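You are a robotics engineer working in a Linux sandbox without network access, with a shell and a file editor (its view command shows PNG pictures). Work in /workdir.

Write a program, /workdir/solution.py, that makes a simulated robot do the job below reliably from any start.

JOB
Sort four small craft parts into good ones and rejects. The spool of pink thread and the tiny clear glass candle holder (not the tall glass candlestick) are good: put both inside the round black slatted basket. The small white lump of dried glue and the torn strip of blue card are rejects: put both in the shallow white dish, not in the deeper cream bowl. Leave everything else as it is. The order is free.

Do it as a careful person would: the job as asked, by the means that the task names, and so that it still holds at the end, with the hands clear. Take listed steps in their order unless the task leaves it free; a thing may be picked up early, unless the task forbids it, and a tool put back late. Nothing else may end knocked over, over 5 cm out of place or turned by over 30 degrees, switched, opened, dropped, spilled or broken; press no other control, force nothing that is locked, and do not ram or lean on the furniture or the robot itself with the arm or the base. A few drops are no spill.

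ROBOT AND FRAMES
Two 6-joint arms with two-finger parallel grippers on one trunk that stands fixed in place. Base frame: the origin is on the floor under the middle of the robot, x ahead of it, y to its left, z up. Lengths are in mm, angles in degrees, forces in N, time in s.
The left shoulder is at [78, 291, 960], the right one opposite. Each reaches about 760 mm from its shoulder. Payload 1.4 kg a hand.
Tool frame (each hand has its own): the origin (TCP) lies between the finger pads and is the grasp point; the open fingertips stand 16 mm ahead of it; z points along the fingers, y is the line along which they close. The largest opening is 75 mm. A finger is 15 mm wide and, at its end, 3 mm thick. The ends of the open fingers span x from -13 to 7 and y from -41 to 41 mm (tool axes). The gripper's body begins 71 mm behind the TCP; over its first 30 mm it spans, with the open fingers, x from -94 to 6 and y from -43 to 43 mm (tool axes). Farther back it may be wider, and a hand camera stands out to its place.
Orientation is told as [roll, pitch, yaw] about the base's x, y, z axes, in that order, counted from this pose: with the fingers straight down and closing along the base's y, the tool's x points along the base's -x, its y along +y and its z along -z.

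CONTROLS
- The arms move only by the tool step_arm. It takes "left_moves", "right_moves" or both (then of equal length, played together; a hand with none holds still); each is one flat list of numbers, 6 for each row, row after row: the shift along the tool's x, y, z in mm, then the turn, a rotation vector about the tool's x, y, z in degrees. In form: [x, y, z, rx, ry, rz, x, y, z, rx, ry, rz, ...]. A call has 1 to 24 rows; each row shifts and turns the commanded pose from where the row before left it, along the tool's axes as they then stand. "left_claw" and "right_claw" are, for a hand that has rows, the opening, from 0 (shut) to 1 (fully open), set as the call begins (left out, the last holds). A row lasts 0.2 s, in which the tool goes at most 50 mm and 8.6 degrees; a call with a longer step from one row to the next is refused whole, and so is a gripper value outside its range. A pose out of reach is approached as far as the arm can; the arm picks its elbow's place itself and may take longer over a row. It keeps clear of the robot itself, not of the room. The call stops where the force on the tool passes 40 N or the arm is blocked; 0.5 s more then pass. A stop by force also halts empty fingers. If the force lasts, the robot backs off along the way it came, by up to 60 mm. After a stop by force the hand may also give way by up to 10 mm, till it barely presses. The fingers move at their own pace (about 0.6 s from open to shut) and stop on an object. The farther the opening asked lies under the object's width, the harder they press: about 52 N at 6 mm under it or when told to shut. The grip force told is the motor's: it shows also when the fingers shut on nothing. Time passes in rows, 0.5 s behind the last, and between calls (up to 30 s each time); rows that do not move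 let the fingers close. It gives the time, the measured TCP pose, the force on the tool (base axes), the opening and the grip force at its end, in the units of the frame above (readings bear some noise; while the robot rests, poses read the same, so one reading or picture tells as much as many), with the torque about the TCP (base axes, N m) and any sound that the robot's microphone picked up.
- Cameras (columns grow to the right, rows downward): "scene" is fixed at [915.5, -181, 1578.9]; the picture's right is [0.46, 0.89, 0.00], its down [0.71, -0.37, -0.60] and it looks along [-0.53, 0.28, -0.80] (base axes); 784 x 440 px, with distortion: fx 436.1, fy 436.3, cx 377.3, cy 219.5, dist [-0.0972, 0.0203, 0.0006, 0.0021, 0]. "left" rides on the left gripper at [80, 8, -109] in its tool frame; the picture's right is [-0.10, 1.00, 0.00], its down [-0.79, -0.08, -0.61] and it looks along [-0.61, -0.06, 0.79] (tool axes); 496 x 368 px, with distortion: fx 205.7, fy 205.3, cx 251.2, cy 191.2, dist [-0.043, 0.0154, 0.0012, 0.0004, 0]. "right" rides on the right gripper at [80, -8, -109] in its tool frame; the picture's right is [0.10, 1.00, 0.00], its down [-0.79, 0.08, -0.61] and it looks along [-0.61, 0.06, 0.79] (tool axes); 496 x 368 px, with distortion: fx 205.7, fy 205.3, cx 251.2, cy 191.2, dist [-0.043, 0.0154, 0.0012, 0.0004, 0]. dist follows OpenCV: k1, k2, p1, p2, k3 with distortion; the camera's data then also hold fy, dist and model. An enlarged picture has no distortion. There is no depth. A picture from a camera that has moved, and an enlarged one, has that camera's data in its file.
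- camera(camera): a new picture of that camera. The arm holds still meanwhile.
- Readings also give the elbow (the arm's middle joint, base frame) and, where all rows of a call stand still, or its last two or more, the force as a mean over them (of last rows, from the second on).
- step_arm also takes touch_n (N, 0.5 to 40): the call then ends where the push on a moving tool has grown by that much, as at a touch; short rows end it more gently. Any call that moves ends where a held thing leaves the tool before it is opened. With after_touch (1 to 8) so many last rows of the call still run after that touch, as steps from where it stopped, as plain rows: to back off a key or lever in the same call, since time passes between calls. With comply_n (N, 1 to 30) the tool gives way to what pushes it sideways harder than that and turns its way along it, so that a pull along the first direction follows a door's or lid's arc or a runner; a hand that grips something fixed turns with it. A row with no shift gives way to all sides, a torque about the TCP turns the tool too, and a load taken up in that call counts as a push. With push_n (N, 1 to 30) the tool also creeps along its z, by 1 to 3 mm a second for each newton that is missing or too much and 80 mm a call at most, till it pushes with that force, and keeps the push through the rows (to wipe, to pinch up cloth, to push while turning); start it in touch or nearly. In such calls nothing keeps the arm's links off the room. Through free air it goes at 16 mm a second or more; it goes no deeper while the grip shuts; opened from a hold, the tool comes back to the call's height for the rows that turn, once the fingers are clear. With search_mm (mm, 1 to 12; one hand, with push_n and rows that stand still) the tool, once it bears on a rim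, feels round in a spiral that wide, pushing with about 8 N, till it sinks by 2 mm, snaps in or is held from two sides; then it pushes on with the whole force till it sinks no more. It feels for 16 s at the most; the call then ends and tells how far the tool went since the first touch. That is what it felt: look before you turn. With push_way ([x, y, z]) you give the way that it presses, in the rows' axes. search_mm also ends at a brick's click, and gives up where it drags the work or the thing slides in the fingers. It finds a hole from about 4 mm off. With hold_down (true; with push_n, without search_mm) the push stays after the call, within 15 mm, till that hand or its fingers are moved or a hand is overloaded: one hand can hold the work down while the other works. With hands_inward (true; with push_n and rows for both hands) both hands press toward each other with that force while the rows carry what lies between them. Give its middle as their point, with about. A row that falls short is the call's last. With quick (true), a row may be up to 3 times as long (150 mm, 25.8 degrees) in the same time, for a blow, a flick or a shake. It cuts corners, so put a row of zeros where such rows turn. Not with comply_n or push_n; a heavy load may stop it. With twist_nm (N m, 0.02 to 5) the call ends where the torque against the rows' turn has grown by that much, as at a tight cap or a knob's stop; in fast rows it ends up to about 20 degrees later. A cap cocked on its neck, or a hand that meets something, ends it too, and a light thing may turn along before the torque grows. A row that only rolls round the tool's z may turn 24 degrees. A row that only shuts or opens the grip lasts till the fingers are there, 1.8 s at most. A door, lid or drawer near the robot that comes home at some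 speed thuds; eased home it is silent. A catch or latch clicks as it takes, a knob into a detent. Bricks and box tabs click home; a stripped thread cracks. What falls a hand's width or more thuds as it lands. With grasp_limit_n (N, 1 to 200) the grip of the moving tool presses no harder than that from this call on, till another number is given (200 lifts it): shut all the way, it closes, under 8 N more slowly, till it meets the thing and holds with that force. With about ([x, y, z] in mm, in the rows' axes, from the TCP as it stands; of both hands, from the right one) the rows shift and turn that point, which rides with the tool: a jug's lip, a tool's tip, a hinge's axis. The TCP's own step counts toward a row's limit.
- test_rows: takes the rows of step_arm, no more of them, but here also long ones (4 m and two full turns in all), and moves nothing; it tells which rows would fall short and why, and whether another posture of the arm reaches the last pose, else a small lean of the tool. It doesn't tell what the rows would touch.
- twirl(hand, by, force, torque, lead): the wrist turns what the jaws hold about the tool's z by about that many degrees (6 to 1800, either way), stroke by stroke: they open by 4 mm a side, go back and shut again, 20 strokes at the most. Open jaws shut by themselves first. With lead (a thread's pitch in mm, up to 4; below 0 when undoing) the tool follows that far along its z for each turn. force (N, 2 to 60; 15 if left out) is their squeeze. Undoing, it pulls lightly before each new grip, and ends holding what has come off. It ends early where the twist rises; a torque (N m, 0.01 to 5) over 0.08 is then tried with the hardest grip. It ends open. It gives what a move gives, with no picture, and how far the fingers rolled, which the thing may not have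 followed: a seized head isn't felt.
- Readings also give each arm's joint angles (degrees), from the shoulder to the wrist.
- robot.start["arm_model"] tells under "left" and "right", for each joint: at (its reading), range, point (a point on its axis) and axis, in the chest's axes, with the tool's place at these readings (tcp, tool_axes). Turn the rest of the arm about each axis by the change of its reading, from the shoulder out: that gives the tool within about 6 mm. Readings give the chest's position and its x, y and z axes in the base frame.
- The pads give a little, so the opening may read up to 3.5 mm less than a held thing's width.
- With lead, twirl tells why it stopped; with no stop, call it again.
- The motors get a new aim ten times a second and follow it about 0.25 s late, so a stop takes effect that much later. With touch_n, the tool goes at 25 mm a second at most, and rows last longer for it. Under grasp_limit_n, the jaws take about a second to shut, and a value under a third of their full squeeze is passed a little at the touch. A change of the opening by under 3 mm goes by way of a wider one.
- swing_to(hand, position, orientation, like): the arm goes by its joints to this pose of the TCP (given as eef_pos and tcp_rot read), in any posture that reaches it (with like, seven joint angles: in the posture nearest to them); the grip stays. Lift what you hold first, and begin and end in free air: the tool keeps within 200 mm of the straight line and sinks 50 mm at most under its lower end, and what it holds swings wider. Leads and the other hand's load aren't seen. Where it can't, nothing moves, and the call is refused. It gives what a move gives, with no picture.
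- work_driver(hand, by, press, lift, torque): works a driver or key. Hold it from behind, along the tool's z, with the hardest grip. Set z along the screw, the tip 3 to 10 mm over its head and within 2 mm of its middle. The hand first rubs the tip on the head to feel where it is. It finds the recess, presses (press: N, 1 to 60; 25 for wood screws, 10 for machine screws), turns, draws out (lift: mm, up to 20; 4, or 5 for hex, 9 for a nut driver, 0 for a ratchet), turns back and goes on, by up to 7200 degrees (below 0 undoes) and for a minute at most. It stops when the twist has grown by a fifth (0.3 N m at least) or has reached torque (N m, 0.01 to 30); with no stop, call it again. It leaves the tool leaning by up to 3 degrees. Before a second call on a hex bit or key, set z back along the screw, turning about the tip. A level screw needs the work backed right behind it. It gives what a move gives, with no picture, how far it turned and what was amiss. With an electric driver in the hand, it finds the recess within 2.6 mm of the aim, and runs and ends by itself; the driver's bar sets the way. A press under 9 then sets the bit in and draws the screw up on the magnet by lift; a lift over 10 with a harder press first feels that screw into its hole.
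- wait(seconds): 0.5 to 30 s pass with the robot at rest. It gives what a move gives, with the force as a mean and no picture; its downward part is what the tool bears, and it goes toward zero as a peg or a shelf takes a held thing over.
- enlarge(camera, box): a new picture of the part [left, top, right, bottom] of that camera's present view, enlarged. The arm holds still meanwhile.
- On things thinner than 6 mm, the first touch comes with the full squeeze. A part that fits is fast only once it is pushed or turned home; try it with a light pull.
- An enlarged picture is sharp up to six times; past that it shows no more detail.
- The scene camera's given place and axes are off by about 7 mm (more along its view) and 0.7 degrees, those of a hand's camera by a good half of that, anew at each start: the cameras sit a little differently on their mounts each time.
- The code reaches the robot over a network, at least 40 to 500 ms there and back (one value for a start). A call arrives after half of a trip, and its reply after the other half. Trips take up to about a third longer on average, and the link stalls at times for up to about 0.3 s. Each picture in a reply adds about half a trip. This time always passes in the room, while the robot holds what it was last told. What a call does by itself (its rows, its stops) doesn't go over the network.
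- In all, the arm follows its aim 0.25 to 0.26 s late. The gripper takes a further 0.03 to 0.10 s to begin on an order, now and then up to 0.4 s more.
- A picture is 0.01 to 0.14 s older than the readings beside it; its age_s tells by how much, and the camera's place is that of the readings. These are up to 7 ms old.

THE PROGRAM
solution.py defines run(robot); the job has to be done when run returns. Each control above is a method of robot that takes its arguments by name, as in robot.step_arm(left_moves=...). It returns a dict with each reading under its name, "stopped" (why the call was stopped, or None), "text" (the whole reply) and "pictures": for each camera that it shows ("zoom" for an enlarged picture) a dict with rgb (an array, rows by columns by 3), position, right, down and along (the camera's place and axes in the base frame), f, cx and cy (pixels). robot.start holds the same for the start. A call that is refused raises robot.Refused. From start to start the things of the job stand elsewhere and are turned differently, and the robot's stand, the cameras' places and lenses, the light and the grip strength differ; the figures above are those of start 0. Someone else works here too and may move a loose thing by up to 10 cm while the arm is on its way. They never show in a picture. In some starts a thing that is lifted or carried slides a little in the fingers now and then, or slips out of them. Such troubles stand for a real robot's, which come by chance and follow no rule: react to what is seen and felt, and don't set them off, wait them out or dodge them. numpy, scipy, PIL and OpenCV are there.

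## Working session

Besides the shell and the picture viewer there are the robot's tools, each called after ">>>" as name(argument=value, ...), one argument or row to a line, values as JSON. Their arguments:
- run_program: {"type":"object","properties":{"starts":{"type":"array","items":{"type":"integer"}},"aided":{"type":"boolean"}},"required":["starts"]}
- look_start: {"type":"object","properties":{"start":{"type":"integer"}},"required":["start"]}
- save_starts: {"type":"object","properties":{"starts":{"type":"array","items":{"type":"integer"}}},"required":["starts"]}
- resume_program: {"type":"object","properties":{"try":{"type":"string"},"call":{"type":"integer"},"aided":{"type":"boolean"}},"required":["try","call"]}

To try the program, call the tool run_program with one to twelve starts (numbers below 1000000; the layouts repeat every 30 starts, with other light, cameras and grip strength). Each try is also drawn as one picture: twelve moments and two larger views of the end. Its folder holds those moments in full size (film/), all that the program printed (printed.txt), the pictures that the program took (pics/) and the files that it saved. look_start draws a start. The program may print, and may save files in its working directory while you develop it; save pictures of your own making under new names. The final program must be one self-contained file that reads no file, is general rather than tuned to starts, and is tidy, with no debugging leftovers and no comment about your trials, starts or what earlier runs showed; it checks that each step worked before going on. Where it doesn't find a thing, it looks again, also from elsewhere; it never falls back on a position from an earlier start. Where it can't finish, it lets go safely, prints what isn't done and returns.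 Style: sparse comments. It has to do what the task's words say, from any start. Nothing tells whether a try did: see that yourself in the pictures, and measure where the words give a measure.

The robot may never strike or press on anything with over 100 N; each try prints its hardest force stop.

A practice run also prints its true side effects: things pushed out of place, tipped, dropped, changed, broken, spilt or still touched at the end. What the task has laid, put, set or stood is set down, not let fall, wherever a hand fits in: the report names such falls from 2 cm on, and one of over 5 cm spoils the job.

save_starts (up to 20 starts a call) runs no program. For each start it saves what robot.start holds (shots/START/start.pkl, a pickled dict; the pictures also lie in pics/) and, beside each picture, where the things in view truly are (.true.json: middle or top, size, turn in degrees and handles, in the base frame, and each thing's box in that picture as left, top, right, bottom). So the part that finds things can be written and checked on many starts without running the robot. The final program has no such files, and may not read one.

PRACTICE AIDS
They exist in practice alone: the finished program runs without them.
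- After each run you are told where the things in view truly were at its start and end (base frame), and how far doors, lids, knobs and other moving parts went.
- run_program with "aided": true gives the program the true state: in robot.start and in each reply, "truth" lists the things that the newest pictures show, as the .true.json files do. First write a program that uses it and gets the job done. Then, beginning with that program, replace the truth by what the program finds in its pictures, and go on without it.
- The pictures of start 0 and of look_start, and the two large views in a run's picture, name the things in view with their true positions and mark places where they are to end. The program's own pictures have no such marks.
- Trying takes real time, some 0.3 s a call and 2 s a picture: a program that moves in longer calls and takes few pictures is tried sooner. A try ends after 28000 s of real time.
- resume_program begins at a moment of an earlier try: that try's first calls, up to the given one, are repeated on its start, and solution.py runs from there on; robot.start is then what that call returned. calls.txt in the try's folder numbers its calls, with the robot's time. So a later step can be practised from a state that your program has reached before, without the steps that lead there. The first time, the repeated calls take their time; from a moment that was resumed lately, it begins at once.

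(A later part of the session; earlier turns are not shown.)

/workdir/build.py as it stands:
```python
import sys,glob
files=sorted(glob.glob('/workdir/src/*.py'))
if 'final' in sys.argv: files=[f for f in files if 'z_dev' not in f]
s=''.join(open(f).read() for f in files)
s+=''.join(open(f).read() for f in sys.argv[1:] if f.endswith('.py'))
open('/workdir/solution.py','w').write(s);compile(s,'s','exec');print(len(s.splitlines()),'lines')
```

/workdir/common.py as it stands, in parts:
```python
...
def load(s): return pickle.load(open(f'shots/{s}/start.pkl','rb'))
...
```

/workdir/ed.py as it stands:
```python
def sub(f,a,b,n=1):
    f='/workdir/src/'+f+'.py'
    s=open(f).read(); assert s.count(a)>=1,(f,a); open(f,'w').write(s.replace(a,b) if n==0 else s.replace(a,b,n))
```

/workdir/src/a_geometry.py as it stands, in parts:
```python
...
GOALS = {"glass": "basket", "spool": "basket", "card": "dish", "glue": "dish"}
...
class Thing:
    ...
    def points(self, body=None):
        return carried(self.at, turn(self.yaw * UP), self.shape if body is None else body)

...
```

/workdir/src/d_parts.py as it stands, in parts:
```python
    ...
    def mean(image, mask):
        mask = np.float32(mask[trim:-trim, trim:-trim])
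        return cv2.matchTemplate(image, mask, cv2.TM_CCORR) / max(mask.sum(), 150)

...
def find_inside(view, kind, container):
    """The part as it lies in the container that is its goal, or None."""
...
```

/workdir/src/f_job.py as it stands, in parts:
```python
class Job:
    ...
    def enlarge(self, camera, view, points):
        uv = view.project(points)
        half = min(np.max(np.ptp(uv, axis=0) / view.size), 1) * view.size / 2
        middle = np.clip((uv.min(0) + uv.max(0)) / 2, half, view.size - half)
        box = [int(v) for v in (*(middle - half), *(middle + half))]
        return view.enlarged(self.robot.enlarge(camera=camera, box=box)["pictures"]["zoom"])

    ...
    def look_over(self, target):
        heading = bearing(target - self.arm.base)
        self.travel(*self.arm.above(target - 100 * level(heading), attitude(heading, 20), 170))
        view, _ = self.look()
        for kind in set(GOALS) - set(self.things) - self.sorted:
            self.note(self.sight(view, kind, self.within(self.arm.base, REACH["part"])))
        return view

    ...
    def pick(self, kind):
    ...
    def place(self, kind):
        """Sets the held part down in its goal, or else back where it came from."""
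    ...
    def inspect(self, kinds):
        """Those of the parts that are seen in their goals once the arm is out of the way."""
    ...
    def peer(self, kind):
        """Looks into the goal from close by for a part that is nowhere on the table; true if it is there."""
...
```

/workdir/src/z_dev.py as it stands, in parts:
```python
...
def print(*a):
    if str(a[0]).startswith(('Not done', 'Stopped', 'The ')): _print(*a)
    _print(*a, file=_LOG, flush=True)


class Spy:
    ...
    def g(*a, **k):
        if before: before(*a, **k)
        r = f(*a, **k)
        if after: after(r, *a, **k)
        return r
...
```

View /workdir/o.png

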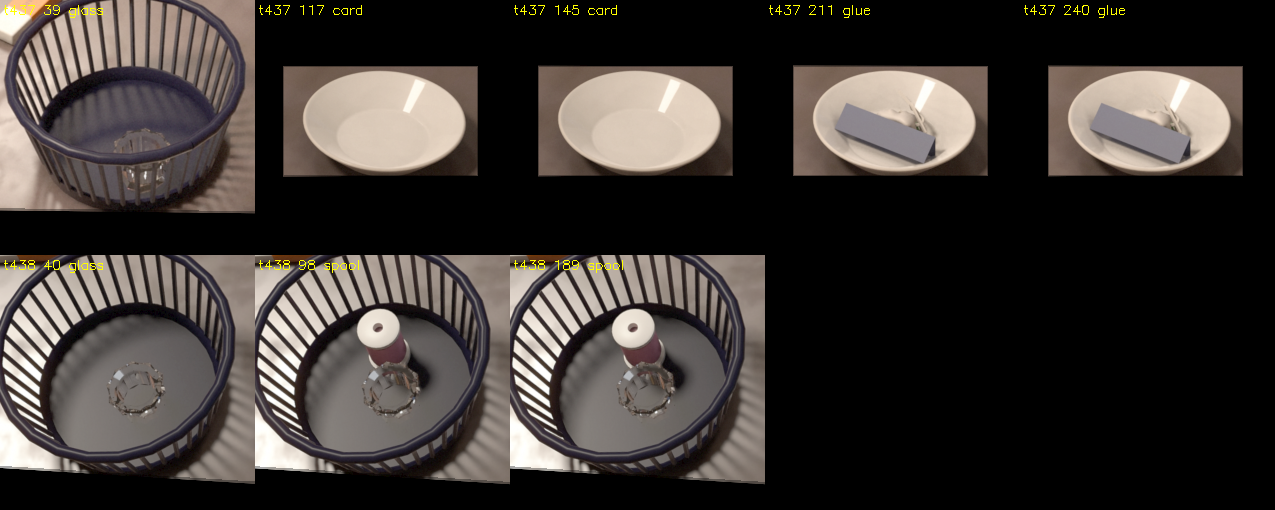

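```bash
cd /workdir && python3 - <<'EOF'
from ed import sub
sub('f_job', '''        """Looks into the goal from close by for a part that is nowhere on the table; true if it is there."""
        view = self.look_over(self.things[GOALS[kind]].at)
        goal = self.things[GOALS[kind]]
        part = find_inside(self.enlarge("right", view, goal.points()), kind, goal)
        if part is None and kind in self.released:
            print(f"The {kind} was let go in the {goal.kind}, but could not be made out there.")
            part = self.released[kind]
        if part:
            self.things[kind] = part
        return part is not None
''', '''        """Looks into the goal from close by; true if the part is there."""
        view = self.look_over(self.things[GOALS[kind]].at)
        goal = self.things[GOALS[kind]]
        if part := find_inside(self.enlarge("right", view, goal.points()), kind, goal):
            self.things[kind] = part
        return part is not None

    def account_for(self, kind):
        """Whether a part that is nowhere on the table has got into its goal."""
        if kind not in self.released:
            return kind in self.handled and self.peer(kind)
        print(f"The {kind} was let go in the {GOALS[kind]}, but could not be made out there.")
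        self.things[kind] = self.released[kind]
        return True
''')
sub('f_job', '''                return kind in self.handled and self.peer(kind)
            if self.pick(kind):
                self.place(kind)
            self.things.pop(kind, None)
            if self.inspect([kind]):
''', '''                return self.account_for(kind)
            if self.pick(kind):
                self.place(kind)
            self.things.pop(kind, None)
            if self.inspect([kind]) or kind in self.released and self.peer(kind):
''')
sub('f_job', '''            self.handled.add(kind)
''', '''            self.handled.add(kind)
            self.released.pop(kind, None)
''')
sub('f_job', '''                    self.released.pop(kind, None)
                    return True
''', '''                    return True
''')
EOF
python3 build.py; sed -n '/PICK glue/,$p' runs/035_start433/dev.txt | cut -c1-220 | head -60
```

```text
1377 lines
PICK glue 186.4 glue 1.24 at [289. 131.] yaw 70 err [-1.8 -2.5] eyaw 2
  plan tilt 9 yaw 1 roll 7 gap 64 r 488 skew 0
  look #108 ['dish'] twist [-2.1 -1.6  2.8] shift [1.1 0.5 2.6] mounts 4
  spot glue 0.99 at [289. 134.] yaw 69 err [-1.7 -0.1] eyaw 1 (close 0.99)
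  plan tilt 9 yaw 1 roll 6 gap 64 r 490 skew 0
  look #112 ['dish'] twist [-1.7 -1.8  2.5] shift [ 1.2 -0.   3. ] mounts 4
  spot glue 0.98 at [289. 136.] yaw 68 err [-1.   2.3] eyaw 0 (close 0.98)
  plan tilt 9 yaw 0 roll 5 gap 64 r 492 skew 0
  landed  #117 tips 5.0 cmd [  0.1  -2.2 -16.6] F [-1.3 -2.6  5.1] gap 64.0 0.1 obj(tool) [ 3.7 -2.6 15.7] z 756.0 tilt 19
  ! eased #121 tips 5.7 cmd [ -1.3  -5.  -10.3] F [3.5 3.7 2.4] gap 48.0 0.0 obj(tool) [ 7.1 -2.3 15.8] z 756.0 tilt 19
  landed  #122 tips 5.5 cmd [ -1.3  -5.  -14.1] F [3.8 5.6 4. ] gap 48.0 0.1 obj(tool) [ 7.  -2.3 15.6] z 756.0 tilt 19
  down    #122 tips 5.5 cmd [ -1.3  -5.  -14.1] F [3.8 5.6 4. ] gap 48.0 0.1 obj(tool) [ 7.  -2.3 15.6] z 756.0 tilt 19
  MOVED dried glue wad [309.0, 146.0, 756.0] [294.0, 123.0, 756.0] call 123
  shut    #123 tips 5.1 cmd [  0.3  -5.5 -13.7] F [-1.3 -2.1  3.3] gap 0.0 14.3 obj(tool) [33.3  1.2 10.1] z 756.0 tilt 19
  ! failed #126 tips 55.2 cmd [1.1 3.5 9.9] F [-0.3 -1.3 -2.2] gap 74.9 0.1 obj(tool) [ 38.2 -19.   61.7] z 756.0 tilt 19
! not inside glue none
SURVEY ['glue']
  sight glue 0.99 at [275. 109.] yaw 122 err [-0.6 -2. ] eyaw 0
  sight glue 0.98 at [275. 109.] yaw 122 err [-0.6 -2. ] eyaw 0
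PICK glue 236.1 glue 0.99 at [275. 109.] yaw 122 err [-0.6 -2. ] eyaw 0
  plan tilt 5 yaw 8 roll 57 gap 64 r 461 skew 0
  look #140 [] twist [-1.7 -1.8  2.5] shift [1. 0. 3.] mounts 5
  spot glue 0.99 at [269. 109.] yaw 122 err [-6.2 -2.4] eyaw 0 (close 0.99)
  plan tilt 5 yaw 8 roll 57 gap 64 r 459 skew 0
  look #144 [] twist [-1.7 -1.8  2.5] shift [1. 0. 3.] mounts 5
  spot glue 1.02 at [268. 109.] yaw 122 err [-7.3 -2.2] eyaw 0 (close 1.02)
  plan tilt 5 yaw 8 roll 57 gap 64 r 458 skew 0
  landed  #149 tips 4.9 cmd [  0.9  -3.4 -16.2] F [1.3 0.9 6.1] gap 64.7 0.1 obj(tool) [ 3.4 -7.4 15.5] z 756.0 tilt 19
  MOVED dried glue wad [294.0, 123.0, 756.0] [290.0, 118.0, 756.0] call 150
  down    #150 tips 3.9 cmd [  4.4  -0.8 -15.6] F [-1.8 -2.7  5.6] gap 48.8 0.5 obj(tool) [ 5.1 -5.9 14.6] z 756.0 tilt 19
  MOVED dried glue wad [290.0, 118.0, 756.0] [314.0, 98.0, 756.0] call 151
  shut    #151 tips 4.4 cmd [  5.3  -1.4 -15.7] F [0.1 1.  6.5] gap 0.0 43.8 obj(tool) [ 35.3 -16.2   8.9] z 756.0 tilt 19
  ! failed #154 tips 56.3 cmd [2.7 1.5 8.3] F [ 1.5  3.3 -1.1] gap 74.5 0.0 obj(tool) [47.9 10.2 61.5] z 756.0 tilt 19
! not inside glue none
SURVEY ['glue']
  sight glue 1.06 at [294.  85.] yaw 227 err [-1.6 -0.6] eyaw 1
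  sight glue 1.07 at [294.  85.] yaw 227 err [-1.6 -0.6] eyaw 1
PICK glue 300.5 glue 1.07 at [294.  85.] yaw 227 err [-1.6 -0.6] eyaw 1
  plan tilt 9 yaw -1 roll -11 gap 64 r 450 skew 0
  look #167 ['basket', 'dish'] twist [-2.1 -2.1  3.2] shift [-1.8 -0.7  1.8] mounts 6
  spot glue 0.96 at [291.  85.] yaw 227 err [-4.4 -0.8] eyaw 1 (close 0.96)
  plan tilt 9 yaw -2 roll -11 gap 64 r 449 skew 0
  look #171 ['basket', 'dish'] twist [-2.2 -2.   3.5] shift [-1.2 -1.4  1.2] mounts 6
  spot glue 0.99 at [292.  84.] yaw 228 err [-3.3 -1.6] eyaw 2 (close 0.99)
  plan tilt 9 yaw -1 roll -10 gap 64 r 449 skew 0
  landed  #175 tips 2.8 cmd [  0.1  -3.3 -10.5] F [-1.   0.4  5.3] gap 64.0 0.0 obj(tool) [-2.6 -1.5 14.5] z 756.0 tilt 19
  ! eased #178 tips 3.4 cmd [ 1.5 -5.5 -7.9] F [1.2 1.2 2.8] gap 48.0 0.1 obj(tool) [-1.8 -4.2 15.2] z 756.0 tilt 19
  landed  #179 tips 3.1 cmd [  1.5  -5.4 -11.6] F [-0.4  0.9  3.6] gap 48.0 0.1 obj(tool) [-1.9 -4.1 14.9] z 756.0 tilt 19
  down    #179 tips 3.1 cmd [  1.5  -5.4 -11.6] F [-0.4  0.9  3.6] gap 48.0 0.1 obj(tool) [-1.9 -4.1 14.9] z 756.0 tilt 19
  shut    #180 tips 2.9 cmd [  0.1  -3.8 -11.2] F [-0.5 -1.   4.1] gap 35.9 14.1 obj(tool) [-2.9 -1.2 14.8] z 756.0 tilt 18
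  picked  #182 tips 42.7 cmd [ 3.5  3.7 10.4] F [-0.2  0.  -2.2] gap 35.9 13.9 obj(tool) [-2.9 -2.7 15.3] z 795.0 tilt 17
  fall 12 [-25.2  -3.3   4.1   7.5   6.1]
  look #184 ['basket', 'dish'] twist [-2.1 -2.5  2.9] shift [-0.7  1.6  0.1] mounts 6
  fall 12 [-25.8  -1.2   0.7   6.9   5.3]
    steer #186 miss [0.8 1.7 0.2] z 74 cmd [ 1.5 -2.5 -6. ] F [-9.2 -8.2 -0.4] room 37.3
    steer #187 miss [ 0.6 -0.3  0.7] z 54 cmd [ 0.8 -2.2 -6.7] F [-2.1 -1.2  0.9] room 20.4
    steer #189 miss [0.9 0.6 0.7] z 39 cmd [-0.1 -2.9 -7.4] F [-4.6 -3.6  1.5] room 9.4
  lowered #190 tips 21.8 cmd [-0.1 -2.9 -7.4] F [-4.6 -3.6  1.5] gap 35.9 14.0 obj(tool) [-0.  -1.8 11.9] z 778.0 tilt 26
  MOVED dried glue wad [473.0, 80.0, 778.0] [476.0, 79.0, 770.0] call 191
  MOVED torn card scrap [486.0, 94.0, 769.0] [490.0, 100.0, 769.0] call 191
```

```bash
cd /workdir && cat > t_gluestat.py <<'EOF'
import glob,re,os,sys
import numpy as np
kind=sys.argv[1]
rows=[]
for f in sorted(glob.glob('runs/0[23]*/dev.txt')):
    if int(f[5:8])<int(sys.argv[2]): continue
    T=open(f).read().split('PICK ')
    for t in T[1:]:
        if not t.startswith(kind): continue
        d=re.findall(r'down .*tips (\S+) .*obj\(tool\) \[(.*?)\]',t); 
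        if not d: continue
        pl=re.findall(r'plan tilt (\S+) yaw (\S+) roll (\S+) gap (\S+) r (\S+) skew (\S+)',t)[-1]
        sp=re.findall(r'spot \w+ (\S+) at \[.*?\] yaw (\S+)',t)[-1]
        ok='picked' in t.split('SURVEY')[0]; slip='putback' in t.split('SURVEY')[0]
        rows.append((f[5:-8],ok,slip,float(d[-1][0]),[float(x) for x in d[-1][1].split()],pl,sp))
print(len(rows),sum(r[1] for r in rows),sum(r[2] for r in rows))
for r in sorted(rows,key=lambda r:r[4][0]):
    if not r[1] or r[2] or abs(r[4][0])>3.5: print(r)
X=np.array([r[4] for r in rows]); print(X.mean(0),X.std(0))
EOF
python3 t_gluestat.py glue 24
```

```text
64 57 2
('034_start428', True, False, 0.7, [-3.6, -5.8, 14.4], ('16', '-11', '-34', '64', '453', '0'), ('0.84', '22'))
('029_start302', True, True, 2.7, [-0.8, -1.1, 14.2], ('5', '-8', '-53', '64', '498', '0'), ('0.51', '177'))
('028_start305', False, False, 1.7, [0.7, 3.7, 12.1], ('0', '0', '94', '64', '364', '-10'), ('0.88', '343'))
('028_start305', False, False, 0.6, [1.1, 2.8, 11.9], ('-3', '9', '110', '64', '364', '0'), ('0.83', '343'))
('028_start305', False, False, -0.4, [1.1, -7.4, 10.0], ('0', '0', '-81', '64', '366', '-20'), ('0.86', '343'))
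('028_start305', False, False, -0.2, [1.7, 5.4, 11.8], ('-5', '19', '105', '64', '364', '-10'), ('0.84', '343'))
('028_start305', False, False, 2.5, [3.6, 5.1, 13.6], ('0', '9', '89', '64', '364', '-20'), ('0.90', '343'))
('026_start204', True, False, -0.9, [3.8, -2.7, 9.9], ('19', '-35', '-58', '64', '560', '-10'), ('0.77', '173'))
('035_start430', True, False, 2.5, [4.7, 0.2, 13.2], ('18', '7', '21', '64', '438', '0'), ('0.93', '255'))
('035_start432', True, False, 2.7, [4.7, -2.3, 13.3], ('9', '17', '60', '64', '518', '0'), ('0.88', '287'))
('035_start435', True, False, 2.1, [4.8, -2.5, 12.7], ('11', '9', '37', '64', '439', '0'), ('0.93', '270'))
('034_start423', True, False, -2.7, [4.9, -3.7, 7.8], ('4', '-14', '-73', '64', '422', '0'), ('1.00', '327'))
('034_start426', True, False, -0.1, [5.0, 0.1, 10.3], ('9', '0', '0', '64', '431', '0'), ('1.10', '62'))
('024_start228', True, False, 1.4, [5.1, -1.3, 11.7], ('9', '0', '5', '64', '478', '0'), ('1.00', '240'))
('024_start254', True, False, 3.3, [5.1, -3.9, 13.9], ('12', '-8', '-31', '64', '509', '0'), ('1.01', '27'))
('028_start303', True, False, -5.1, [5.1, -4.8, 5.3], ('3', '-9', '-72', '64', '413', '0'), ('0.95', '327'))
('035_start433', False, False, 3.9, [5.1, -5.9, 14.6], ('5', '8', '57', '64', '458', '0'), ('1.02', '122'))
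('035_start439', True, False, -0.3, [5.1, 2.7, 10.2], ('16', '10', '32', '64', '507', '0'), ('1.05', '85'))
('029_start324', True, False, 2.3, [5.2, -4.9, 12.7], ('18', '-36', '-61', '64', '586', '30'), ('0.84', '322'))
('024_start223', True, False, 3.7, [5.3, -2.1, 14.1], ('9', '1', '6', '64', '512', '0'), ('1.01', '67'))
('034_start429', True, False, 2.3, [5.3, 4.4, 12.8], ('18', '-8', '-25', '64', '415', '0'), ('0.66', '192'))
('034_start420', True, False, 3.3, [5.4, -0.2, 13.9], ('14', '5', '19', '64', '484', '0'), ('0.99', '82'))
('027_start250', True, False, 3.7, [5.5, -1.7, 14.2], ('18', '7', '20', '64', '436', '0'), ('0.84', '256'))
('034_start425', True, False, -1.3, [5.9, -2.6, 8.9], ('-3', '9', '108', '64', '369', '0'), ('0.83', '345'))
('029_start328', True, False, -5.4, [6.9, 4.8, 4.0], ('15', '19', '49', '64', '497', '0'), ('1.08', '74'))
('035_start433', False, False, 5.5, [7.0, -2.3, 15.6], ('9', '0', '5', '64', '492', '0'), ('0.98', '68'))
('029_start329', True, False, 1.0, [8.5, -6.5, 10.4], ('8', '18', '64', '64', '540', '-10'), ('0.90', '131'))
('028_start300', True, False, 1.6, [9.0, -4.3, 10.8], ('18', '7', '19', '64', '509', '0'), ('1.07', '83'))
('024_start265', True, False, 4.5, [10.8, -2.3, 13.1], ('18', '8', '25', '64', '498', '0'), ('1.09', '67'))
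('024_start204', True, True, 7.7, [15.2, -1.3, 14.3], ('28', '36', '55', '64', '573', '-30'), ('0.95', '320'))
[ 2.553125  -0.6484375 11.9015625] [3.44324378 3.5583086  2.41515348]
```

```bash
cd /workdir && grep -h "MOVED\|NUDGE" runs/0[23]*/dev.txt | grep -i "MOVED.*\(basket\|dish\)" | head; python3 - <<'EOF'
import glob,re,pickle,json
import numpy as np
P=pickle.load(open('/workdir/P.pkl','rb'))
print(sorted({(round(p[1]),p[3],p[4]) for p in P if p[0]=='basket'})[-10:])
out=[]
for f in sorted(glob.glob('/workdir/runs/0[23]*/dev.txt')):
    if int(f.split('/')[3][:3])<26: continue
    T=open(f).read()
    for m in re.finditer(r'MOVED (thread spool|small glass candle holder) \[(.*?)\] \[(.*?)\]',T):
        a,b=(np.array([float(x) for x in g.split(',')]) for g in m.groups()[1:])
        if a[2]-b[2]>32: out.append((int(a[2]-b[2]),f.split('/')[3],int(f.split('start')[1].split('/')[0])%30,m.group(1),a[2],b[2]))
for o in sorted(out): print(o)
EOF
```

```text
  MOVED round slatted basket [747.0, -146.0, 788.0] [746.0, -150.0, 788.0] call 29
  MOVED round slatted basket [746.0, -150.0, 788.0] [745.0, -154.0, 788.0] call 31
  MOVED trinket dish [491.0, 99.0, 763.0] [498.0, 99.0, 762.0] call 101
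  MOVED round slatted basket [624.0, -34.0, 788.0] [583.0, -103.0, 788.0] call 10
  MOVED round slatted basket [583.0, -103.0, 788.0] [575.0, -116.0, 788.0] call 11
  MOVED round slatted basket [729.0, -68.0, 788.0] [725.0, -65.0, 788.0] call 34
  MOVED round slatted basket [725.0, -65.0, 788.0] [712.0, -76.0, 788.0] call 232
  MOVED round slatted basket [765.0, -33.0, 788.0] [791.0, -101.0, 788.0] call 10
  MOVED round slatted basket [730.0, -69.0, 788.0] [724.0, -67.0, 788.0] call 32
[(704, np.float64(747.0), np.float64(-146.0)), (708, np.float64(730.0), np.float64(-69.0)), (709, np.float64(730.0), np.float64(-69.0)), (712, np.float64(762.0), np.float64(-179.0)), (715, np.float64(744.0), np.float64(-93.0)), (735, np.float64(730.0), np.float64(2.0)), (754, np.float64(765.0), np.float64(-34.0)), (754, np.float64(765.0), np.float64(-33.0)), (755, np.float64(793.0), np.float64(-120.0)), (766, np.float64(803.0), np.float64(-115.0))]
(35, '029_start329', 29, 'thread spool', np.float64(803.0), np.float64(768.0))
(36, '029_start328', 28, 'small glass candle holder', np.float64(804.0), np.float64(768.0))
(38, '034_start442', 22, 'small glass candle holder', np.float64(806.0), np.float64(768.0))
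(40, '029_start324', 24, 'small glass candle holder', np.float64(808.0), np.float64(768.0))
(41, '029_start329', 29, 'small glass candle holder', np.float64(809.0), np.float64(768.0))
(42, '029_start328', 28, 'thread spool', np.float64(810.0), np.float64(768.0))
(43, '029_start311', 11, 'thread spool', np.float64(811.0), np.float64(768.0))
(43, '035_start431', 11, 'small glass candle holder', np.float64(811.0), np.float64(768.0))
(44, '035_start431', 11, 'thread spool', np.float64(812.0), np.float64(768.0))
(45, '029_start324', 24, 'thread spool', np.float64(820.0), np.float64(775.0))
(46, '029_start311', 11, 'small glass candle holder', np.float64(814.0), np.float64(768.0))
(47, '034_start442', 22, 'thread spool', np.float64(815.0), np.float64(768.0))
```

```bash
cd /workdir && python3 build.py final && awk 'length>120' solution.py | wc -l && grep -n -i "truth\|pickle\|open(\|debug\|trial\|start0" solution.py; python3 -m pyflakes solution.py 2>/dev/null; cp solution.py solution_036.bak
```

```text
1241 lines
0
492:        trials = rng.normal(size=(2500, len(x))) * spread * scale * rng.uniform(0.3, 1, (2500, 1))
493:        trials[0] = 0
494:        score = -0.15 * (((x + trials) / spread) ** 2).sum(1)
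498:                uv = place(x, i, points) + np.einsum("nij,tj->tni", jacobian(lambda y: place(y, i, points), x), trials)
502:        x = x + trials[score.argmax()]
```

>>> run_program(
  starts=[1012,1013,1014,1015,1016,1017,1018,1019,1020,1021,1022,1023],
)

```text
start 1012: the program ran to its end; ended at 261 s after 157 calls; force stops 0; side effects: thread spool was let fall 4 cm into its place; small glass candle holder was let fall 3 cm into its place; picture: runs/036_start1012/film.png
truly, at the start (base frame, mm): thread spool middle [641.0, 18.0, 771.0], turned 64.0 degrees; round slatted basket middle [765.0, -33.0, 788.0], turned -45.0 degrees; small glass candle holder middle [651.0, -109.0, 764.0], turned 67.0 degrees; dried glue wad middle [392.0, 60.0, 756.0], turned -11.0 degrees; trinket dish middle [545.0, 69.0, 762.0], turned -31.0 degrees; torn card scrap middle [514.0, -33.0, 759.0], turned -54.0 degrees; ring light middle [620.0, 286.0, 955.0], turned -45.0 degrees; eraser middle [659.0, -196.0, 756.0], turned -45.0 degrees
truly, at the end (base frame, mm): thread spool middle [749.0, -16.0, 768.0], turned 162.0 degrees; round slatted basket middle [763.0, -33.0, 788.0], turned -47.0 degrees; small glass candle holder middle [776.0, -42.0, 768.0], turned 71.0 degrees; dried glue wad middle [556.0, 74.0, 764.0], turned -69.0 degrees; trinket dish middle [545.0, 68.0, 762.0], turned -32.0 degrees; torn card scrap middle [539.0, 61.0, 770.0], turned -37.0 degrees; shallow plastic tub middle [379.0, 633.0, 777.0], turned -28.0 degrees
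truly, parts that move: ring light key slides from 0 (shut) to 2 (open) mm: -0 at the start, -0 to -0 on the way, -0 at the end

start 1013: the program ran to its end; ended at 319 s after 156 calls; force stops 0; side effects: none; picture: runs/036_start1013/film.png
truly, at the start (base frame, mm): thread spool middle [618.0, -113.0, 771.0], turned 47.0 degrees; round slatted basket middle [730.0, -69.0, 788.0], turned -45.0 degrees; small glass candle holder middle [601.0, -31.0, 764.0], turned -23.0 degrees; dried glue wad middle [350.0, 32.0, 756.0], turned 104.0 degrees; trinket dish middle [582.0, 80.0, 762.0], turned -45.0 degrees; torn card scrap middle [488.0, -92.0, 759.0], turned 104.0 degrees; ring light middle [585.0, 251.0, 955.0], turned -45.0 degrees; ring light key middle [563.0, 239.0, 772.0], slid to -0.0 (shut 0.0, open 2.0)
truly, at the end (base frame, mm): thread spool middle [695.0, -85.0, 775.0], turned 54.0 degrees; round slatted basket middle [726.0, -72.0, 788.0], turned -44.0 degrees; small glass candle holder middle [729.0, -59.0, 768.0], turned -27.0 degrees; dried glue wad middle [579.0, 67.0, 765.0], turned 93.0 degrees; trinket dish middle [585.0, 82.0, 762.0], turned -43.0 degrees; torn card scrap middle [584.0, 94.0, 767.0], turned 24.0 degrees; glued vase middle [325.0, 578.0, 802.0], turned -45.0 degrees; glue dish middle [211.0, 684.0, 763.0], turned -26.0 degrees; shallow plastic tub middle [344.0, 598.0, 777.0], turned -28.0 degrees; silver glitter jar lid middle [203.0, 799.0, 866.0], turned -45.0 degrees; flat glue brush middle [57.0, 774.0, 756.0], turned -53.0 degrees; silver glitter jar middle [203.0, 799.0, 811.0], turned -45.0 degrees; glue bottle lid middle [130.0, 858.0, 861.0], turned 105.0 degrees; glue bottle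 middle [130.0, 858.0, 807.0], turned 105.0 degrees; tall glass candlestick middle [296.0, 825.0, 852.0], turned -35.0 degrees
truly, parts that move: ring light key slides from 0 (shut) to 2 (open) mm: -0 at the start, -0 to -0 on the way, -0 at the end; tripod clamp jaw slides from -2 (shut) to 20 (open) mm: -0.3 at the start, -0.3 to -0.3 on the way, -0.3 at the end

start 1014: the program ran to its end; ended at 283 s after 150 calls; force stops 0; side effects: thread spool was let fall 4 cm into its place; small glass candle holder was let fall 2 cm into its place; picture: runs/036_start1014/film.png
truly, at the start (base frame, mm): thread spool middle [682.0, 11.0, 771.0], turned -100.0 degrees; round slatted basket middle [793.0, -120.0, 788.0], turned 146.0 degrees; small glass candle holder middle [453.0, 50.0, 764.0], turned -142.0 degrees; dried glue wad middle [428.0, 150.0, 756.0], turned -149.0 degrees; trinket dish middle [617.0, 115.0, 762.0], turned -45.0 degrees; torn card scrap middle [595.0, -64.0, 759.0], turned 15.0 degrees; ring light middle [620.0, 286.0, 955.0], turned -45.0 degrees
truly, at the end (base frame, mm): thread spool middle [766.0, -143.0, 772.0], turned -113.0 degrees; round slatted basket middle [793.0, -120.0, 788.0], turned 146.0 degrees; small glass candle holder middle [804.0, -129.0, 768.0], turned -168.0 degrees; dried glue wad middle [621.0, 94.0, 765.0], turned -102.0 degrees; trinket dish middle [617.0, 115.0, 762.0], turned -45.0 degrees; torn card scrap middle [616.0, 120.0, 770.0], turned 26.0 degrees; glue dish middle [246.0, 719.0, 763.0], turned -26.0 degrees; glued vase middle [361.0, 613.0, 802.0], turned -45.0 degrees; flat glue brush middle [93.0, 810.0, 756.0], turned -53.0 degrees; silver glitter jar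 lid middle [239.0, 834.0, 866.0], turned -45.0 degrees; shallow plastic tub middle [379.0, 633.0, 777.0], turned -28.0 degrees; silver glitter jar middle [239.0, 834.0, 811.0], turned -45.0 degrees; glue bottle lid middle [166.0, 894.0, 861.0], turned 105.0 degrees
truly, parts that move: ring light key slides from 0 (shut) to 2 (open) mm: -0 at the start, -0 to -0 on the way, -0 at the end

start 1015: the program ran to its end; ended at 292 s after 175 calls; force stops 0; side effects: none; picture: runs/036_start1015/film.png
truly, at the start (base frame, mm): thread spool middle [485.0, -151.0, 771.0], turned 163.0 degrees; round slatted basket middle [728.0, -111.0, 788.0], turned 152.0 degrees; small glass candle holder middle [630.0, 45.0, 764.0], turned 44.0 degrees; dried glue wad middle [441.0, 20.0, 756.0], turned -41.0 degrees; trinket dish middle [546.0, 115.0, 762.0], turned -45.0 degrees; torn card scrap middle [574.0, 3.0, 759.0], turned -136.0 degrees; ring light middle [549.0, 286.0, 955.0], turned -45.0 degrees; eraser middle [589.0, -196.0, 756.0], turned -45.0 degrees; ring light key middle [528.0, 274.0, 772.0], slid to -0.0 (shut 0.0, open 2.0)
truly, at the end (base frame, mm): thread spool middle [741.0, -130.0, 768.0], turned -100.0 degrees; round slatted basket middle [728.0, -111.0, 788.0], turned 152.0 degrees; small glass candle holder middle [749.0, -97.0, 768.0], turned 15.0 degrees; dried glue wad middle [535.0, 126.0, 764.0], turned -67.0 degrees; trinket dish middle [546.0, 115.0, 762.0], turned -45.0 degrees; torn card scrap middle [552.0, 107.0, 770.0], turned -142.0 degrees; glued vase middle [290.0, 613.0, 802.0], turned -45.0 degrees; glue dish middle [176.0, 719.0, 763.0], turned -26.0 degrees; shallow plastic tub middle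 [309.0, 633.0, 777.0], turned -28.0 degrees; silver glitter jar lid middle [168.0, 834.0, 866.0], turned -45.0 degrees; flat glue brush middle [22.0, 810.0, 756.0], turned -53.0 degrees; silver glitter jar middle [168.0, 834.0, 811.0], turned -45.0 degrees; glue bottle lid middle [95.0, 894.0, 861.0], turned 105.0 degrees; tall glass candlestick middle [260.0, 861.0, 852.0], turned -35.0 degrees
truly, parts that move: ring light key slides from 0 (shut) to 2 (open) mm: -0 at the start, -0 to -0 on the way, -0 at the end

start 1016: the program ran to its end; ended at 250 s after 147 calls; force stops 0; side effects: none; picture: runs/036_start1016/film.png
truly, at the start (base frame, mm): thread spool middle [529.0, -184.0, 771.0], turned 158.0 degrees; round slatted basket middle [730.0, -150.0, 788.0], turned -126.0 degrees; small glass candle holder middle [454.0, 20.0, 764.0], turned -113.0 degrees; dried glue wad middle [441.0, 86.0, 756.0], turned -140.0 degrees; trinket dish middle [595.0, 53.0, 762.0], turned -20.0 degrees; torn card scrap middle [414.0, -19.0, 759.0], turned -49.0 degrees; ring light middle [585.0, 251.0, 955.0], turned -45.0 degrees; ring light key middle [563.0, 239.0, 772.0], slid to -0.0 (shut 0.0, open 2.0)
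truly, at the end (base frame, mm): thread spool middle [725.0, -154.0, 775.0], turned 158.0 degrees; round slatted basket middle [729.0, -151.0, 788.0], turned -126.0 degrees; small glass candle holder middle [763.0, -147.0, 768.0], turned -129.0 degrees; dried glue wad middle [591.0, 34.0, 766.0], turned -36.0 degrees; trinket dish middle [592.0, 53.0, 762.0], turned -20.0 degrees; torn card scrap middle [589.0, 61.0, 771.0], turned 33.0 degrees; glue dish middle [211.0, 684.0, 763.0], turned -26.0 degrees; glued vase middle [325.0, 578.0, 802.0], turned -45.0 degrees; silver glitter jar lid middle [203.0, 799.0, 866.0], turned -45.0 degrees; shallow plastic tub middle [344.0, 598.0, 777.0], turned -28.0 degrees; flat glue brush middle [57.0, 774.0, 756.0], turned -53.0 degrees; silver glitter jar middle [203.0, 799.0, 811.0], turned -45.0 degrees; glue bottle lid middle [130.0, 858.0, 861.0], turned 105.0 degrees; glue bottle middle [130.0, 858.0, 807.0], turned 105.0 degrees; tall glass candlestick middle [296.0, 825.0, 852.0], turned -35.0 degrees
truly, parts that move: ring light key slides from 0 (shut) to 2 (open) mm: -0 at the start, -0 to -0 on the way, -0 at the end; tripod clamp jaw slides from -2 (shut) to 20 (open) mm: -0.3 at the start, -0.3 to -0.3 on the way, -0.3 at the end

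start 1017: the program ran to its end; ended at 314 s after 202 calls; force stops 0; side effects: none; picture: runs/036_start1017/film.png
truly, at the start (base frame, mm): thread spool middle [649.0, -148.0, 771.0], turned 67.0 degrees; round slatted basket middle [730.0, -69.0, 788.0], turned -45.0 degrees; small glass candle holder middle [440.0, -96.0, 764.0], turned 57.0 degrees; dried glue wad middle [408.0, 5.0, 756.0], turned -69.0 degrees; trinket dish middle [590.0, 60.0, 762.0], turned 32.0 degrees; torn card scrap middle [506.0, -123.0, 759.0], turned -42.0 degrees; ring light middle [585.0, 251.0, 955.0], turned -45.0 degrees; ring light key middle [563.0, 239.0, 772.0], slid to -0.0 (shut 0.0, open 2.0); eraser middle [624.0, -231.0, 756.0], turned -45.0 degrees
truly, at the end (base frame, mm): thread spool middle [748.0, -80.0, 768.0], turned 110.0 degrees; round slatted basket middle [724.0, -65.0, 788.0], turned -47.0 degrees; small glass candle holder middle [730.0, -55.0, 768.0], turned 45.0 degrees; dried glue wad middle [577.0, 66.0, 764.0], turned -63.0 degrees; trinket dish middle [591.0, 59.0, 762.0], turned 34.0 degrees; torn card scrap middle [601.0, 50.0, 772.0], turned 33.0 degrees; glue dish middle [211.0, 684.0, 763.0], turned -26.0 degrees; glued vase middle [325.0, 578.0, 802.0], turned -45.0 degrees; silver glitter jar lid middle [203.0, 799.0, 866.0], turned -45.0 degrees; flat glue brush middle [57.0, 774.0, 756.0], turned -53.0 degrees; shallow plastic tub middle [344.0, 598.0, 777.0], turned -28.0 degrees; silver glitter jar middle [203.0, 799.0, 811.0], turned -45.0 degrees; glue bottle lid middle [130.0, 858.0, 861.0], turned 105.0 degrees; plastic offcut middle [129.0, 815.0, 751.0], turned -38.0 degrees; glue bottle middle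 [130.0, 858.0, 807.0], turned 105.0 degrees; tall glass candlestick middle [296.0, 825.0, 852.0], turned -35.0 degrees
truly, parts that move: ring light key slides from 0 (shut) to 2 (open) mm: -0 at the start, -0 to -0 on the way, -0 at the end

start 1018: the program ran to its end; ended at 304 s after 162 calls; force stops 0; side effects: small glass candle holder was let fall 3 cm into its place; picture: runs/036_start1018/film.png
truly, at the start (base frame, mm): thread spool middle [574.0, -119.0, 771.0], turned 121.0 degrees; round slatted basket middle [765.0, -33.0, 788.0], turned -45.0 degrees; small glass candle holder middle [649.0, -120.0, 764.0], turned -139.0 degrees; dried glue wad middle [505.0, -78.0, 756.0], turned -38.0 degrees; trinket dish middle [632.0, 88.0, 762.0], turned 35.0 degrees; torn card scrap middle [527.0, 28.0, 759.0], turned 42.0 degrees; ring light middle [620.0, 286.0, 955.0], turned -45.0 degrees
truly, at the end (base frame, mm): thread spool middle [757.0, -59.0, 775.0], turned 137.0 degrees; round slatted basket middle [764.0, -34.0, 788.0], turned -45.0 degrees; small glass candle holder middle [751.0, -24.0, 768.0], turned -138.0 degrees; dried glue wad middle [623.0, 103.0, 764.0], turned -62.0 degrees; trinket dish middle [632.0, 88.0, 762.0], turned 35.0 degrees; torn card scrap middle [635.0, 83.0, 769.0], turned 39.0 degrees; glue dish middle [246.0, 719.0, 763.0], turned -26.0 degrees; glued vase middle [361.0, 613.0, 802.0], turned -45.0 degrees; flat glue brush middle [93.0, 810.0, 756.0], turned -53.0 degrees; silver glitter jar lid middle [239.0, 834.0, 866.0], turned -45.0 degrees; shallow plastic tub middle [379.0, 633.0, 777.0], turned -28.0 degrees; silver glitter jar middle [239.0, 834.0, 811.0], turned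 -45.0 degrees; glue bottle lid middle [166.0, 894.0, 861.0], turned 105.0 degrees; plastic offcut middle [164.0, 851.0, 751.0], turned -38.0 degrees
truly, parts that move: ring light key slides from 0 (shut) to 2 (open) mm: -0 at the start, -0 to -0 on the way, -0 at the end

start 1019: the program ran to its end; ended at 308 s after 142 calls; force stops 0; side effects: none; picture: runs/036_start1019/film.png
truly, at the start (base frame, mm): thread spool middle [621.0, -82.0, 771.0], turned -31.0 degrees; round slatted basket middle [803.0, -115.0, 788.0], turned -164.0 degrees; small glass candle holder middle [485.0, 115.0, 764.0], turned -129.0 degrees; dried glue wad middle [363.0, 153.0, 756.0], turned 24.0 degrees; trinket dish middle [597.0, 36.0, 762.0], turned -121.0 degrees; torn card scrap middle [534.0, -57.0, 759.0], turned 149.0 degrees; ring light middle [585.0, 321.0, 955.0], turned -45.0 degrees
truly, at the end (base frame, mm): thread spool middle [763.0, -123.0, 775.0], turned -48.0 degrees; round slatted basket middle [801.0, -114.0, 788.0], turned -166.0 degrees; small glass candle holder middle [793.0, -131.0, 768.0], turned -153.0 degrees; dried glue wad middle [581.0, 38.0, 767.0], turned -73.0 degrees; trinket dish middle [597.0, 36.0, 762.0], turned -121.0 degrees; torn card scrap middle [599.0, 32.0, 769.0], turned -143.0 degrees; glued vase middle [325.0, 648.0, 802.0], turned -45.0 degrees; glue dish middle [211.0, 755.0, 763.0], turned -26.0 degrees; shallow plastic tub middle [344.0, 668.0, 777.0], turned -28.0 degrees; flat glue brush middle [57.0, 845.0, 756.0], turned -53.0 degrees; silver glitter jar lid middle [203.0, 870.0, 866.0], turned -45.0 degrees; silver glitter jar middle [203.0, 870.0, 811.0], turned -45.0 degrees
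truly, parts that move: ring light key slides from 0 (shut) to 2 (open) mm: -0 at the start, -0 to -0 on the way, -0 at the end

start 1020: the program ran to its end; ended at 246 s after 147 calls; force stops 0; side effects: none; picture: runs/036_start1020/film.png
truly, at the start (base frame, mm): thread spool middle [414.0, 54.0, 771.0], turned 78.0 degrees; round slatted basket middle [659.0, 2.0, 788.0], turned -45.0 degrees; small glass candle holder middle [361.0, 30.0, 764.0], turned 104.0 degrees; dried glue wad middle [292.0, 131.0, 756.0], turned -29.0 degrees; trinket dish middle [542.0, 111.0, 762.0], turned -141.0 degrees; torn card scrap middle [452.0, -44.0, 759.0], turned 53.0 degrees; ring light middle [514.0, 321.0, 955.0], turned -45.0 degrees; ring light key middle [493.0, 309.0, 772.0], slid to -0.0 (shut 0.0, open 2.0); eraser middle [553.0, -161.0, 756.0], turned -45.0 degrees; wide glue brush middle [624.0, 175.0, 756.0], turned -41.0 degrees; brush water cup middle [596.0, 401.0, 793.0], turned -45.0 degrees
truly, at the end (base frame, mm): thread spool middle [662.0, -1.0, 775.0], turned 59.0 degrees; round slatted basket middle [659.0, 2.0, 788.0], turned -45.0 degrees; small glass candle holder middle [696.0, 22.0, 768.0], turned 74.0 degrees; dried glue wad middle [527.0, 114.0, 766.0], turned -58.0 degrees; trinket dish middle [542.0, 111.0, 762.0], turned -141.0 degrees; torn card scrap middle [547.0, 108.0, 770.0], turned 53.0 degrees; glued vase middle [255.0, 648.0, 802.0], turned -45.0 degrees; shallow plastic tub middle [274.0, 668.0, 777.0], turned -28.0 degrees; glue dish middle [141.0, 754.0, 763.0], turned -26.0 degrees; silver glitter jar lid middle [133.0, 870.0, 866.0], turned -45.0 degrees; flat glue brush middle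 [-13.0, 845.0, 756.0], turned -53.0 degrees; silver glitter jar middle [133.0, 870.0, 811.0], turned -45.0 degrees
truly, parts that move: ring light key slides from 0 (shut) to 2 (open) mm: -0 at the start, -0 to -0 on the way, -0 at the end

start 1021: the program ran to its end; ended at 258 s after 160 calls; force stops 0; side effects: none; picture: runs/036_start1021/film.png
truly, at the start (base frame, mm): thread spool middle [526.0, -233.0, 771.0], turned 47.0 degrees; round slatted basket middle [695.0, -104.0, 788.0], turned -45.0 degrees; small glass candle holder middle [445.0, -55.0, 764.0], turned -125.0 degrees; dried glue wad middle [429.0, -118.0, 756.0], turned -54.0 degrees; trinket dish middle [567.0, 14.0, 762.0], turned 65.0 degrees; torn card scrap middle [478.0, -166.0, 759.0], turned -8.0 degrees; ring light middle [549.0, 215.0, 955.0], turned -45.0 degrees; eraser middle [589.0, -267.0, 756.0], turned -45.0 degrees; ring light key middle [528.0, 203.0, 772.0], slid to -0.0 (shut 0.0, open 2.0)
truly, at the end (base frame, mm): thread spool middle [679.0, -108.0, 775.0], turned 63.0 degrees; round slatted basket middle [695.0, -104.0, 788.0], turned -45.0 degrees; small glass candle holder middle [720.0, -87.0, 768.0], turned -141.0 degrees; dried glue wad middle [563.0, -5.0, 766.0], turned -93.0 degrees; trinket dish middle [566.0, 12.0, 762.0], turned 63.0 degrees; torn card scrap middle [565.0, 15.0, 768.0], turned 22.0 degrees; glue dish middle [176.0, 648.0, 763.0], turned -26.0 degrees; glued vase middle [290.0, 542.0, 802.0], turned -45.0 degrees; shallow plastic tub middle [309.0, 562.0, 777.0], turned -28.0 degrees
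truly, parts that move: ring light key slides from 0 (shut) to 2 (open) mm: -0 at the start, -0 to -0 on the way, -0 at the end

start 1022: the program ran to its end; ended at 316 s after 157 calls; force stops 0; side effects: none; picture: runs/036_start1022/film.png
truly, at the start (base frame, mm): thread spool middle [620.0, 25.0, 771.0], turned -1.0 degrees; round slatted basket middle [737.0, -133.0, 788.0], turned -36.0 degrees; small glass candle holder middle [562.0, -70.0, 764.0], turned 128.0 degrees; dried glue wad middle [374.0, 104.0, 756.0], turned 69.0 degrees; trinket dish middle [512.0, 53.0, 762.0], turned -44.0 degrees; torn card scrap middle [440.0, -98.0, 759.0], turned -23.0 degrees; ring light middle [585.0, 251.0, 955.0], turned -45.0 degrees; ring light key middle [563.0, 239.0, 772.0], slid to -0.0 (shut 0.0, open 2.0)
truly, at the end (base frame, mm): thread spool middle [752.0, -163.0, 768.0], turned 59.0 degrees; round slatted basket middle [737.0, -133.0, 788.0], turned -36.0 degrees; small glass candle holder middle [761.0, -121.0, 768.0], turned 108.0 degrees; dried glue wad middle [500.0, 41.0, 764.0], turned 70.0 degrees; trinket dish middle [512.0, 53.0, 762.0], turned -44.0 degrees; torn card scrap middle [517.0, 57.0, 769.0], turned 131.0 degrees; glue dish middle [211.0, 684.0, 763.0], turned -26.0 degrees; glued vase middle [325.0, 578.0, 802.0], turned -45.0 degrees; flat glue brush middle [57.0, 774.0, 756.0], turned -53.0 degrees; shallow plastic tub middle [344.0, 598.0, 777.0], turned -28.0 degrees; silver glitter jar middle [203.0, 799.0, 811.0], turned -45.0 degrees; plastic offcut middle [129.0, 815.0, 751.0], turned -38.0 degrees
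truly, parts that move: ring light key slides from 0 (shut) to 2 (open) mm: -0 at the start, -0 to -0 on the way, -0 at the end

start 1023: the program ran to its end; ended at 245 s after 154 calls; force stops 0; side effects: none; picture: runs/036_start1023/film.png
truly, at the start (base frame, mm): thread spool middle [532.0, -126.0, 771.0], turned -67.0 degrees; round slatted basket middle [684.0, -102.0, 788.0], turned -44.0 degrees; small glass candle holder middle [558.0, -33.0, 764.0], turned -120.0 degrees; dried glue wad middle [380.0, -35.0, 756.0], turned -145.0 degrees; trinket dish middle [476.0, 131.0, 762.0], turned 138.0 degrees; torn card scrap middle [489.0, -40.0, 759.0], turned 146.0 degrees; ring light middle [549.0, 286.0, 955.0], turned -45.0 degrees; ring light key middle [528.0, 274.0, 772.0], slid to -0.0 (shut 0.0, open 2.0); eraser middle [589.0, -196.0, 756.0], turned -45.0 degrees
truly, at the end (base frame, mm): thread spool middle [692.0, -70.0, 775.0], turned -34.0 degrees; round slatted basket middle [684.0, -102.0, 788.0], turned -44.0 degrees; small glass candle holder middle [708.0, -112.0, 768.0], turned -130.0 degrees; dried glue wad middle [464.0, 119.0, 764.0], turned -60.0 degrees; trinket dish middle [476.0, 131.0, 762.0], turned 138.0 degrees; torn card scrap middle [483.0, 139.0, 772.0], turned 139.0 degrees; glued vase middle [290.0, 613.0, 802.0], turned -45.0 degrees; shallow plastic tub middle [309.0, 633.0, 777.0], turned -28.0 degrees
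truly, parts that move: ring light key slides from 0 (shut) to 2 (open) mm: -0 at the start, -0 to -0 on the way, -0 at the end
```

```bash
cd /workdir && for r in runs/036_start*; do echo "$r: $(cat $r/printed.txt | head -3)"; done; cat endpics.py; ls runs/036_start1015 runs/036_start1015/film
```

```text
runs/036_start1012: 
runs/036_start1013: 
runs/036_start1014: 
runs/036_start1015: 
runs/036_start1016: 
runs/036_start1017: 
runs/036_start1018: 
runs/036_start1019: 
runs/036_start1020: 
runs/036_start1021: 
runs/036_start1022: 
runs/036_start1023: 
import sys,cv2,glob,numpy as np,pickle
exec(open('/workdir/src/a_geometry.py').read()+open('/workdir/src/c_view.py').read())
rows=[]
for r in sys.argv[2:]:
    V=pickle.load(open(f'/workdir/runs/{r}/views.pkl','rb'))
    sel=[V[i] for i in range(1,len(V)) if len(V[i]['sorted'])>len(V[i-1]['sorted'])]
    t=[v['view']['rgb'][:200,48:448,::-1] for v in sel]
    t+=[t[0]*0]*(4-len(t));rows.append(np.hstack(t[:4]))
cv2.imwrite(sys.argv[1],np.vstack(rows))
runs/036_start1015:
calls.txt
film
film.png
pics
printed.txt
solution.py

runs/036_start1015/film:
00_0s.png
01_26s.png
02_55s.png
03_71s.png
04_90s.png
05_110s.png
06_142s.png
07_167s.png
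08_202s.png
09_234s.png
10_269s.png
11_292s.png
```

View /workdir/runs/036_start1017/film.png

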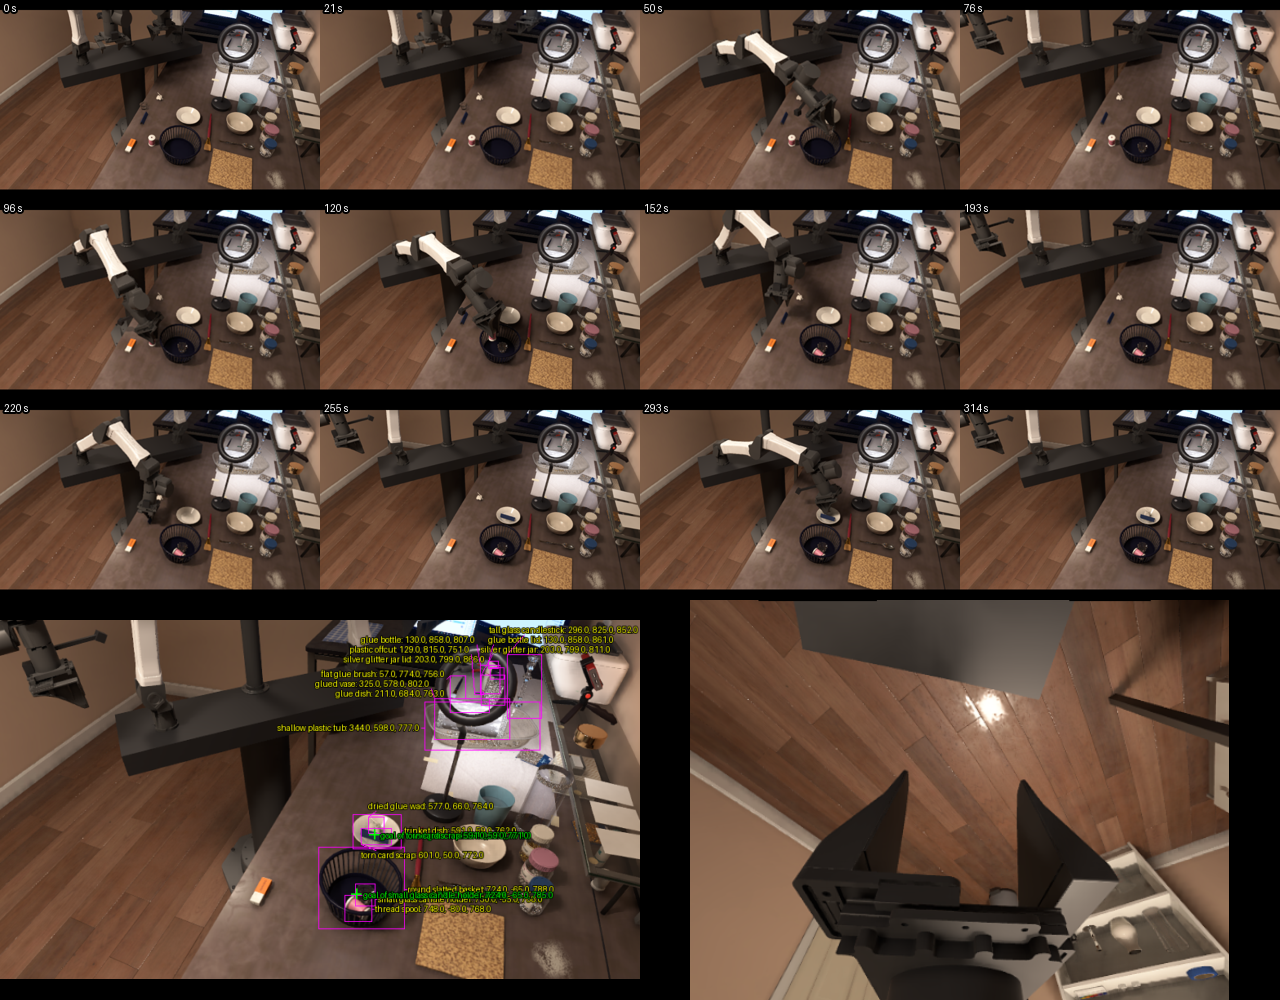

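```bash
cd /workdir && cat > t_end.py <<'EOF'
import glob,sys,cv2,numpy as np
T=[]
for r in sorted(glob.glob(f'runs/{sys.argv[1]}_start*')):
    z=sorted(glob.glob(r+'/pics/*zoom*.png'))[-2:]
    ims=[cv2.imread(f) for f in z]
    ims=[cv2.resize(i,(214,int(214*i.shape[0]/i.shape[1])),interpolation=cv2.INTER_AREA) for i in ims]
    ims=[np.pad(i,((0,200),(0,0),(0,0)))[:190] for i in ims]
    im=np.uint8(255*(np.hstack(ims)/255.)**0.7); cv2.putText(im,r[-4:],(3,14),0,0.5,(0,255,255),1); T.append(im)
while len(T)%3: T.append(0*T[0])
cv2.imwrite('o.png',np.vstack([np.hstack(T[i:i+3]) for i in range(0,len(T),3)])); print(len(T))
EOF
python3 t_end.py 036
```

```text
12
```

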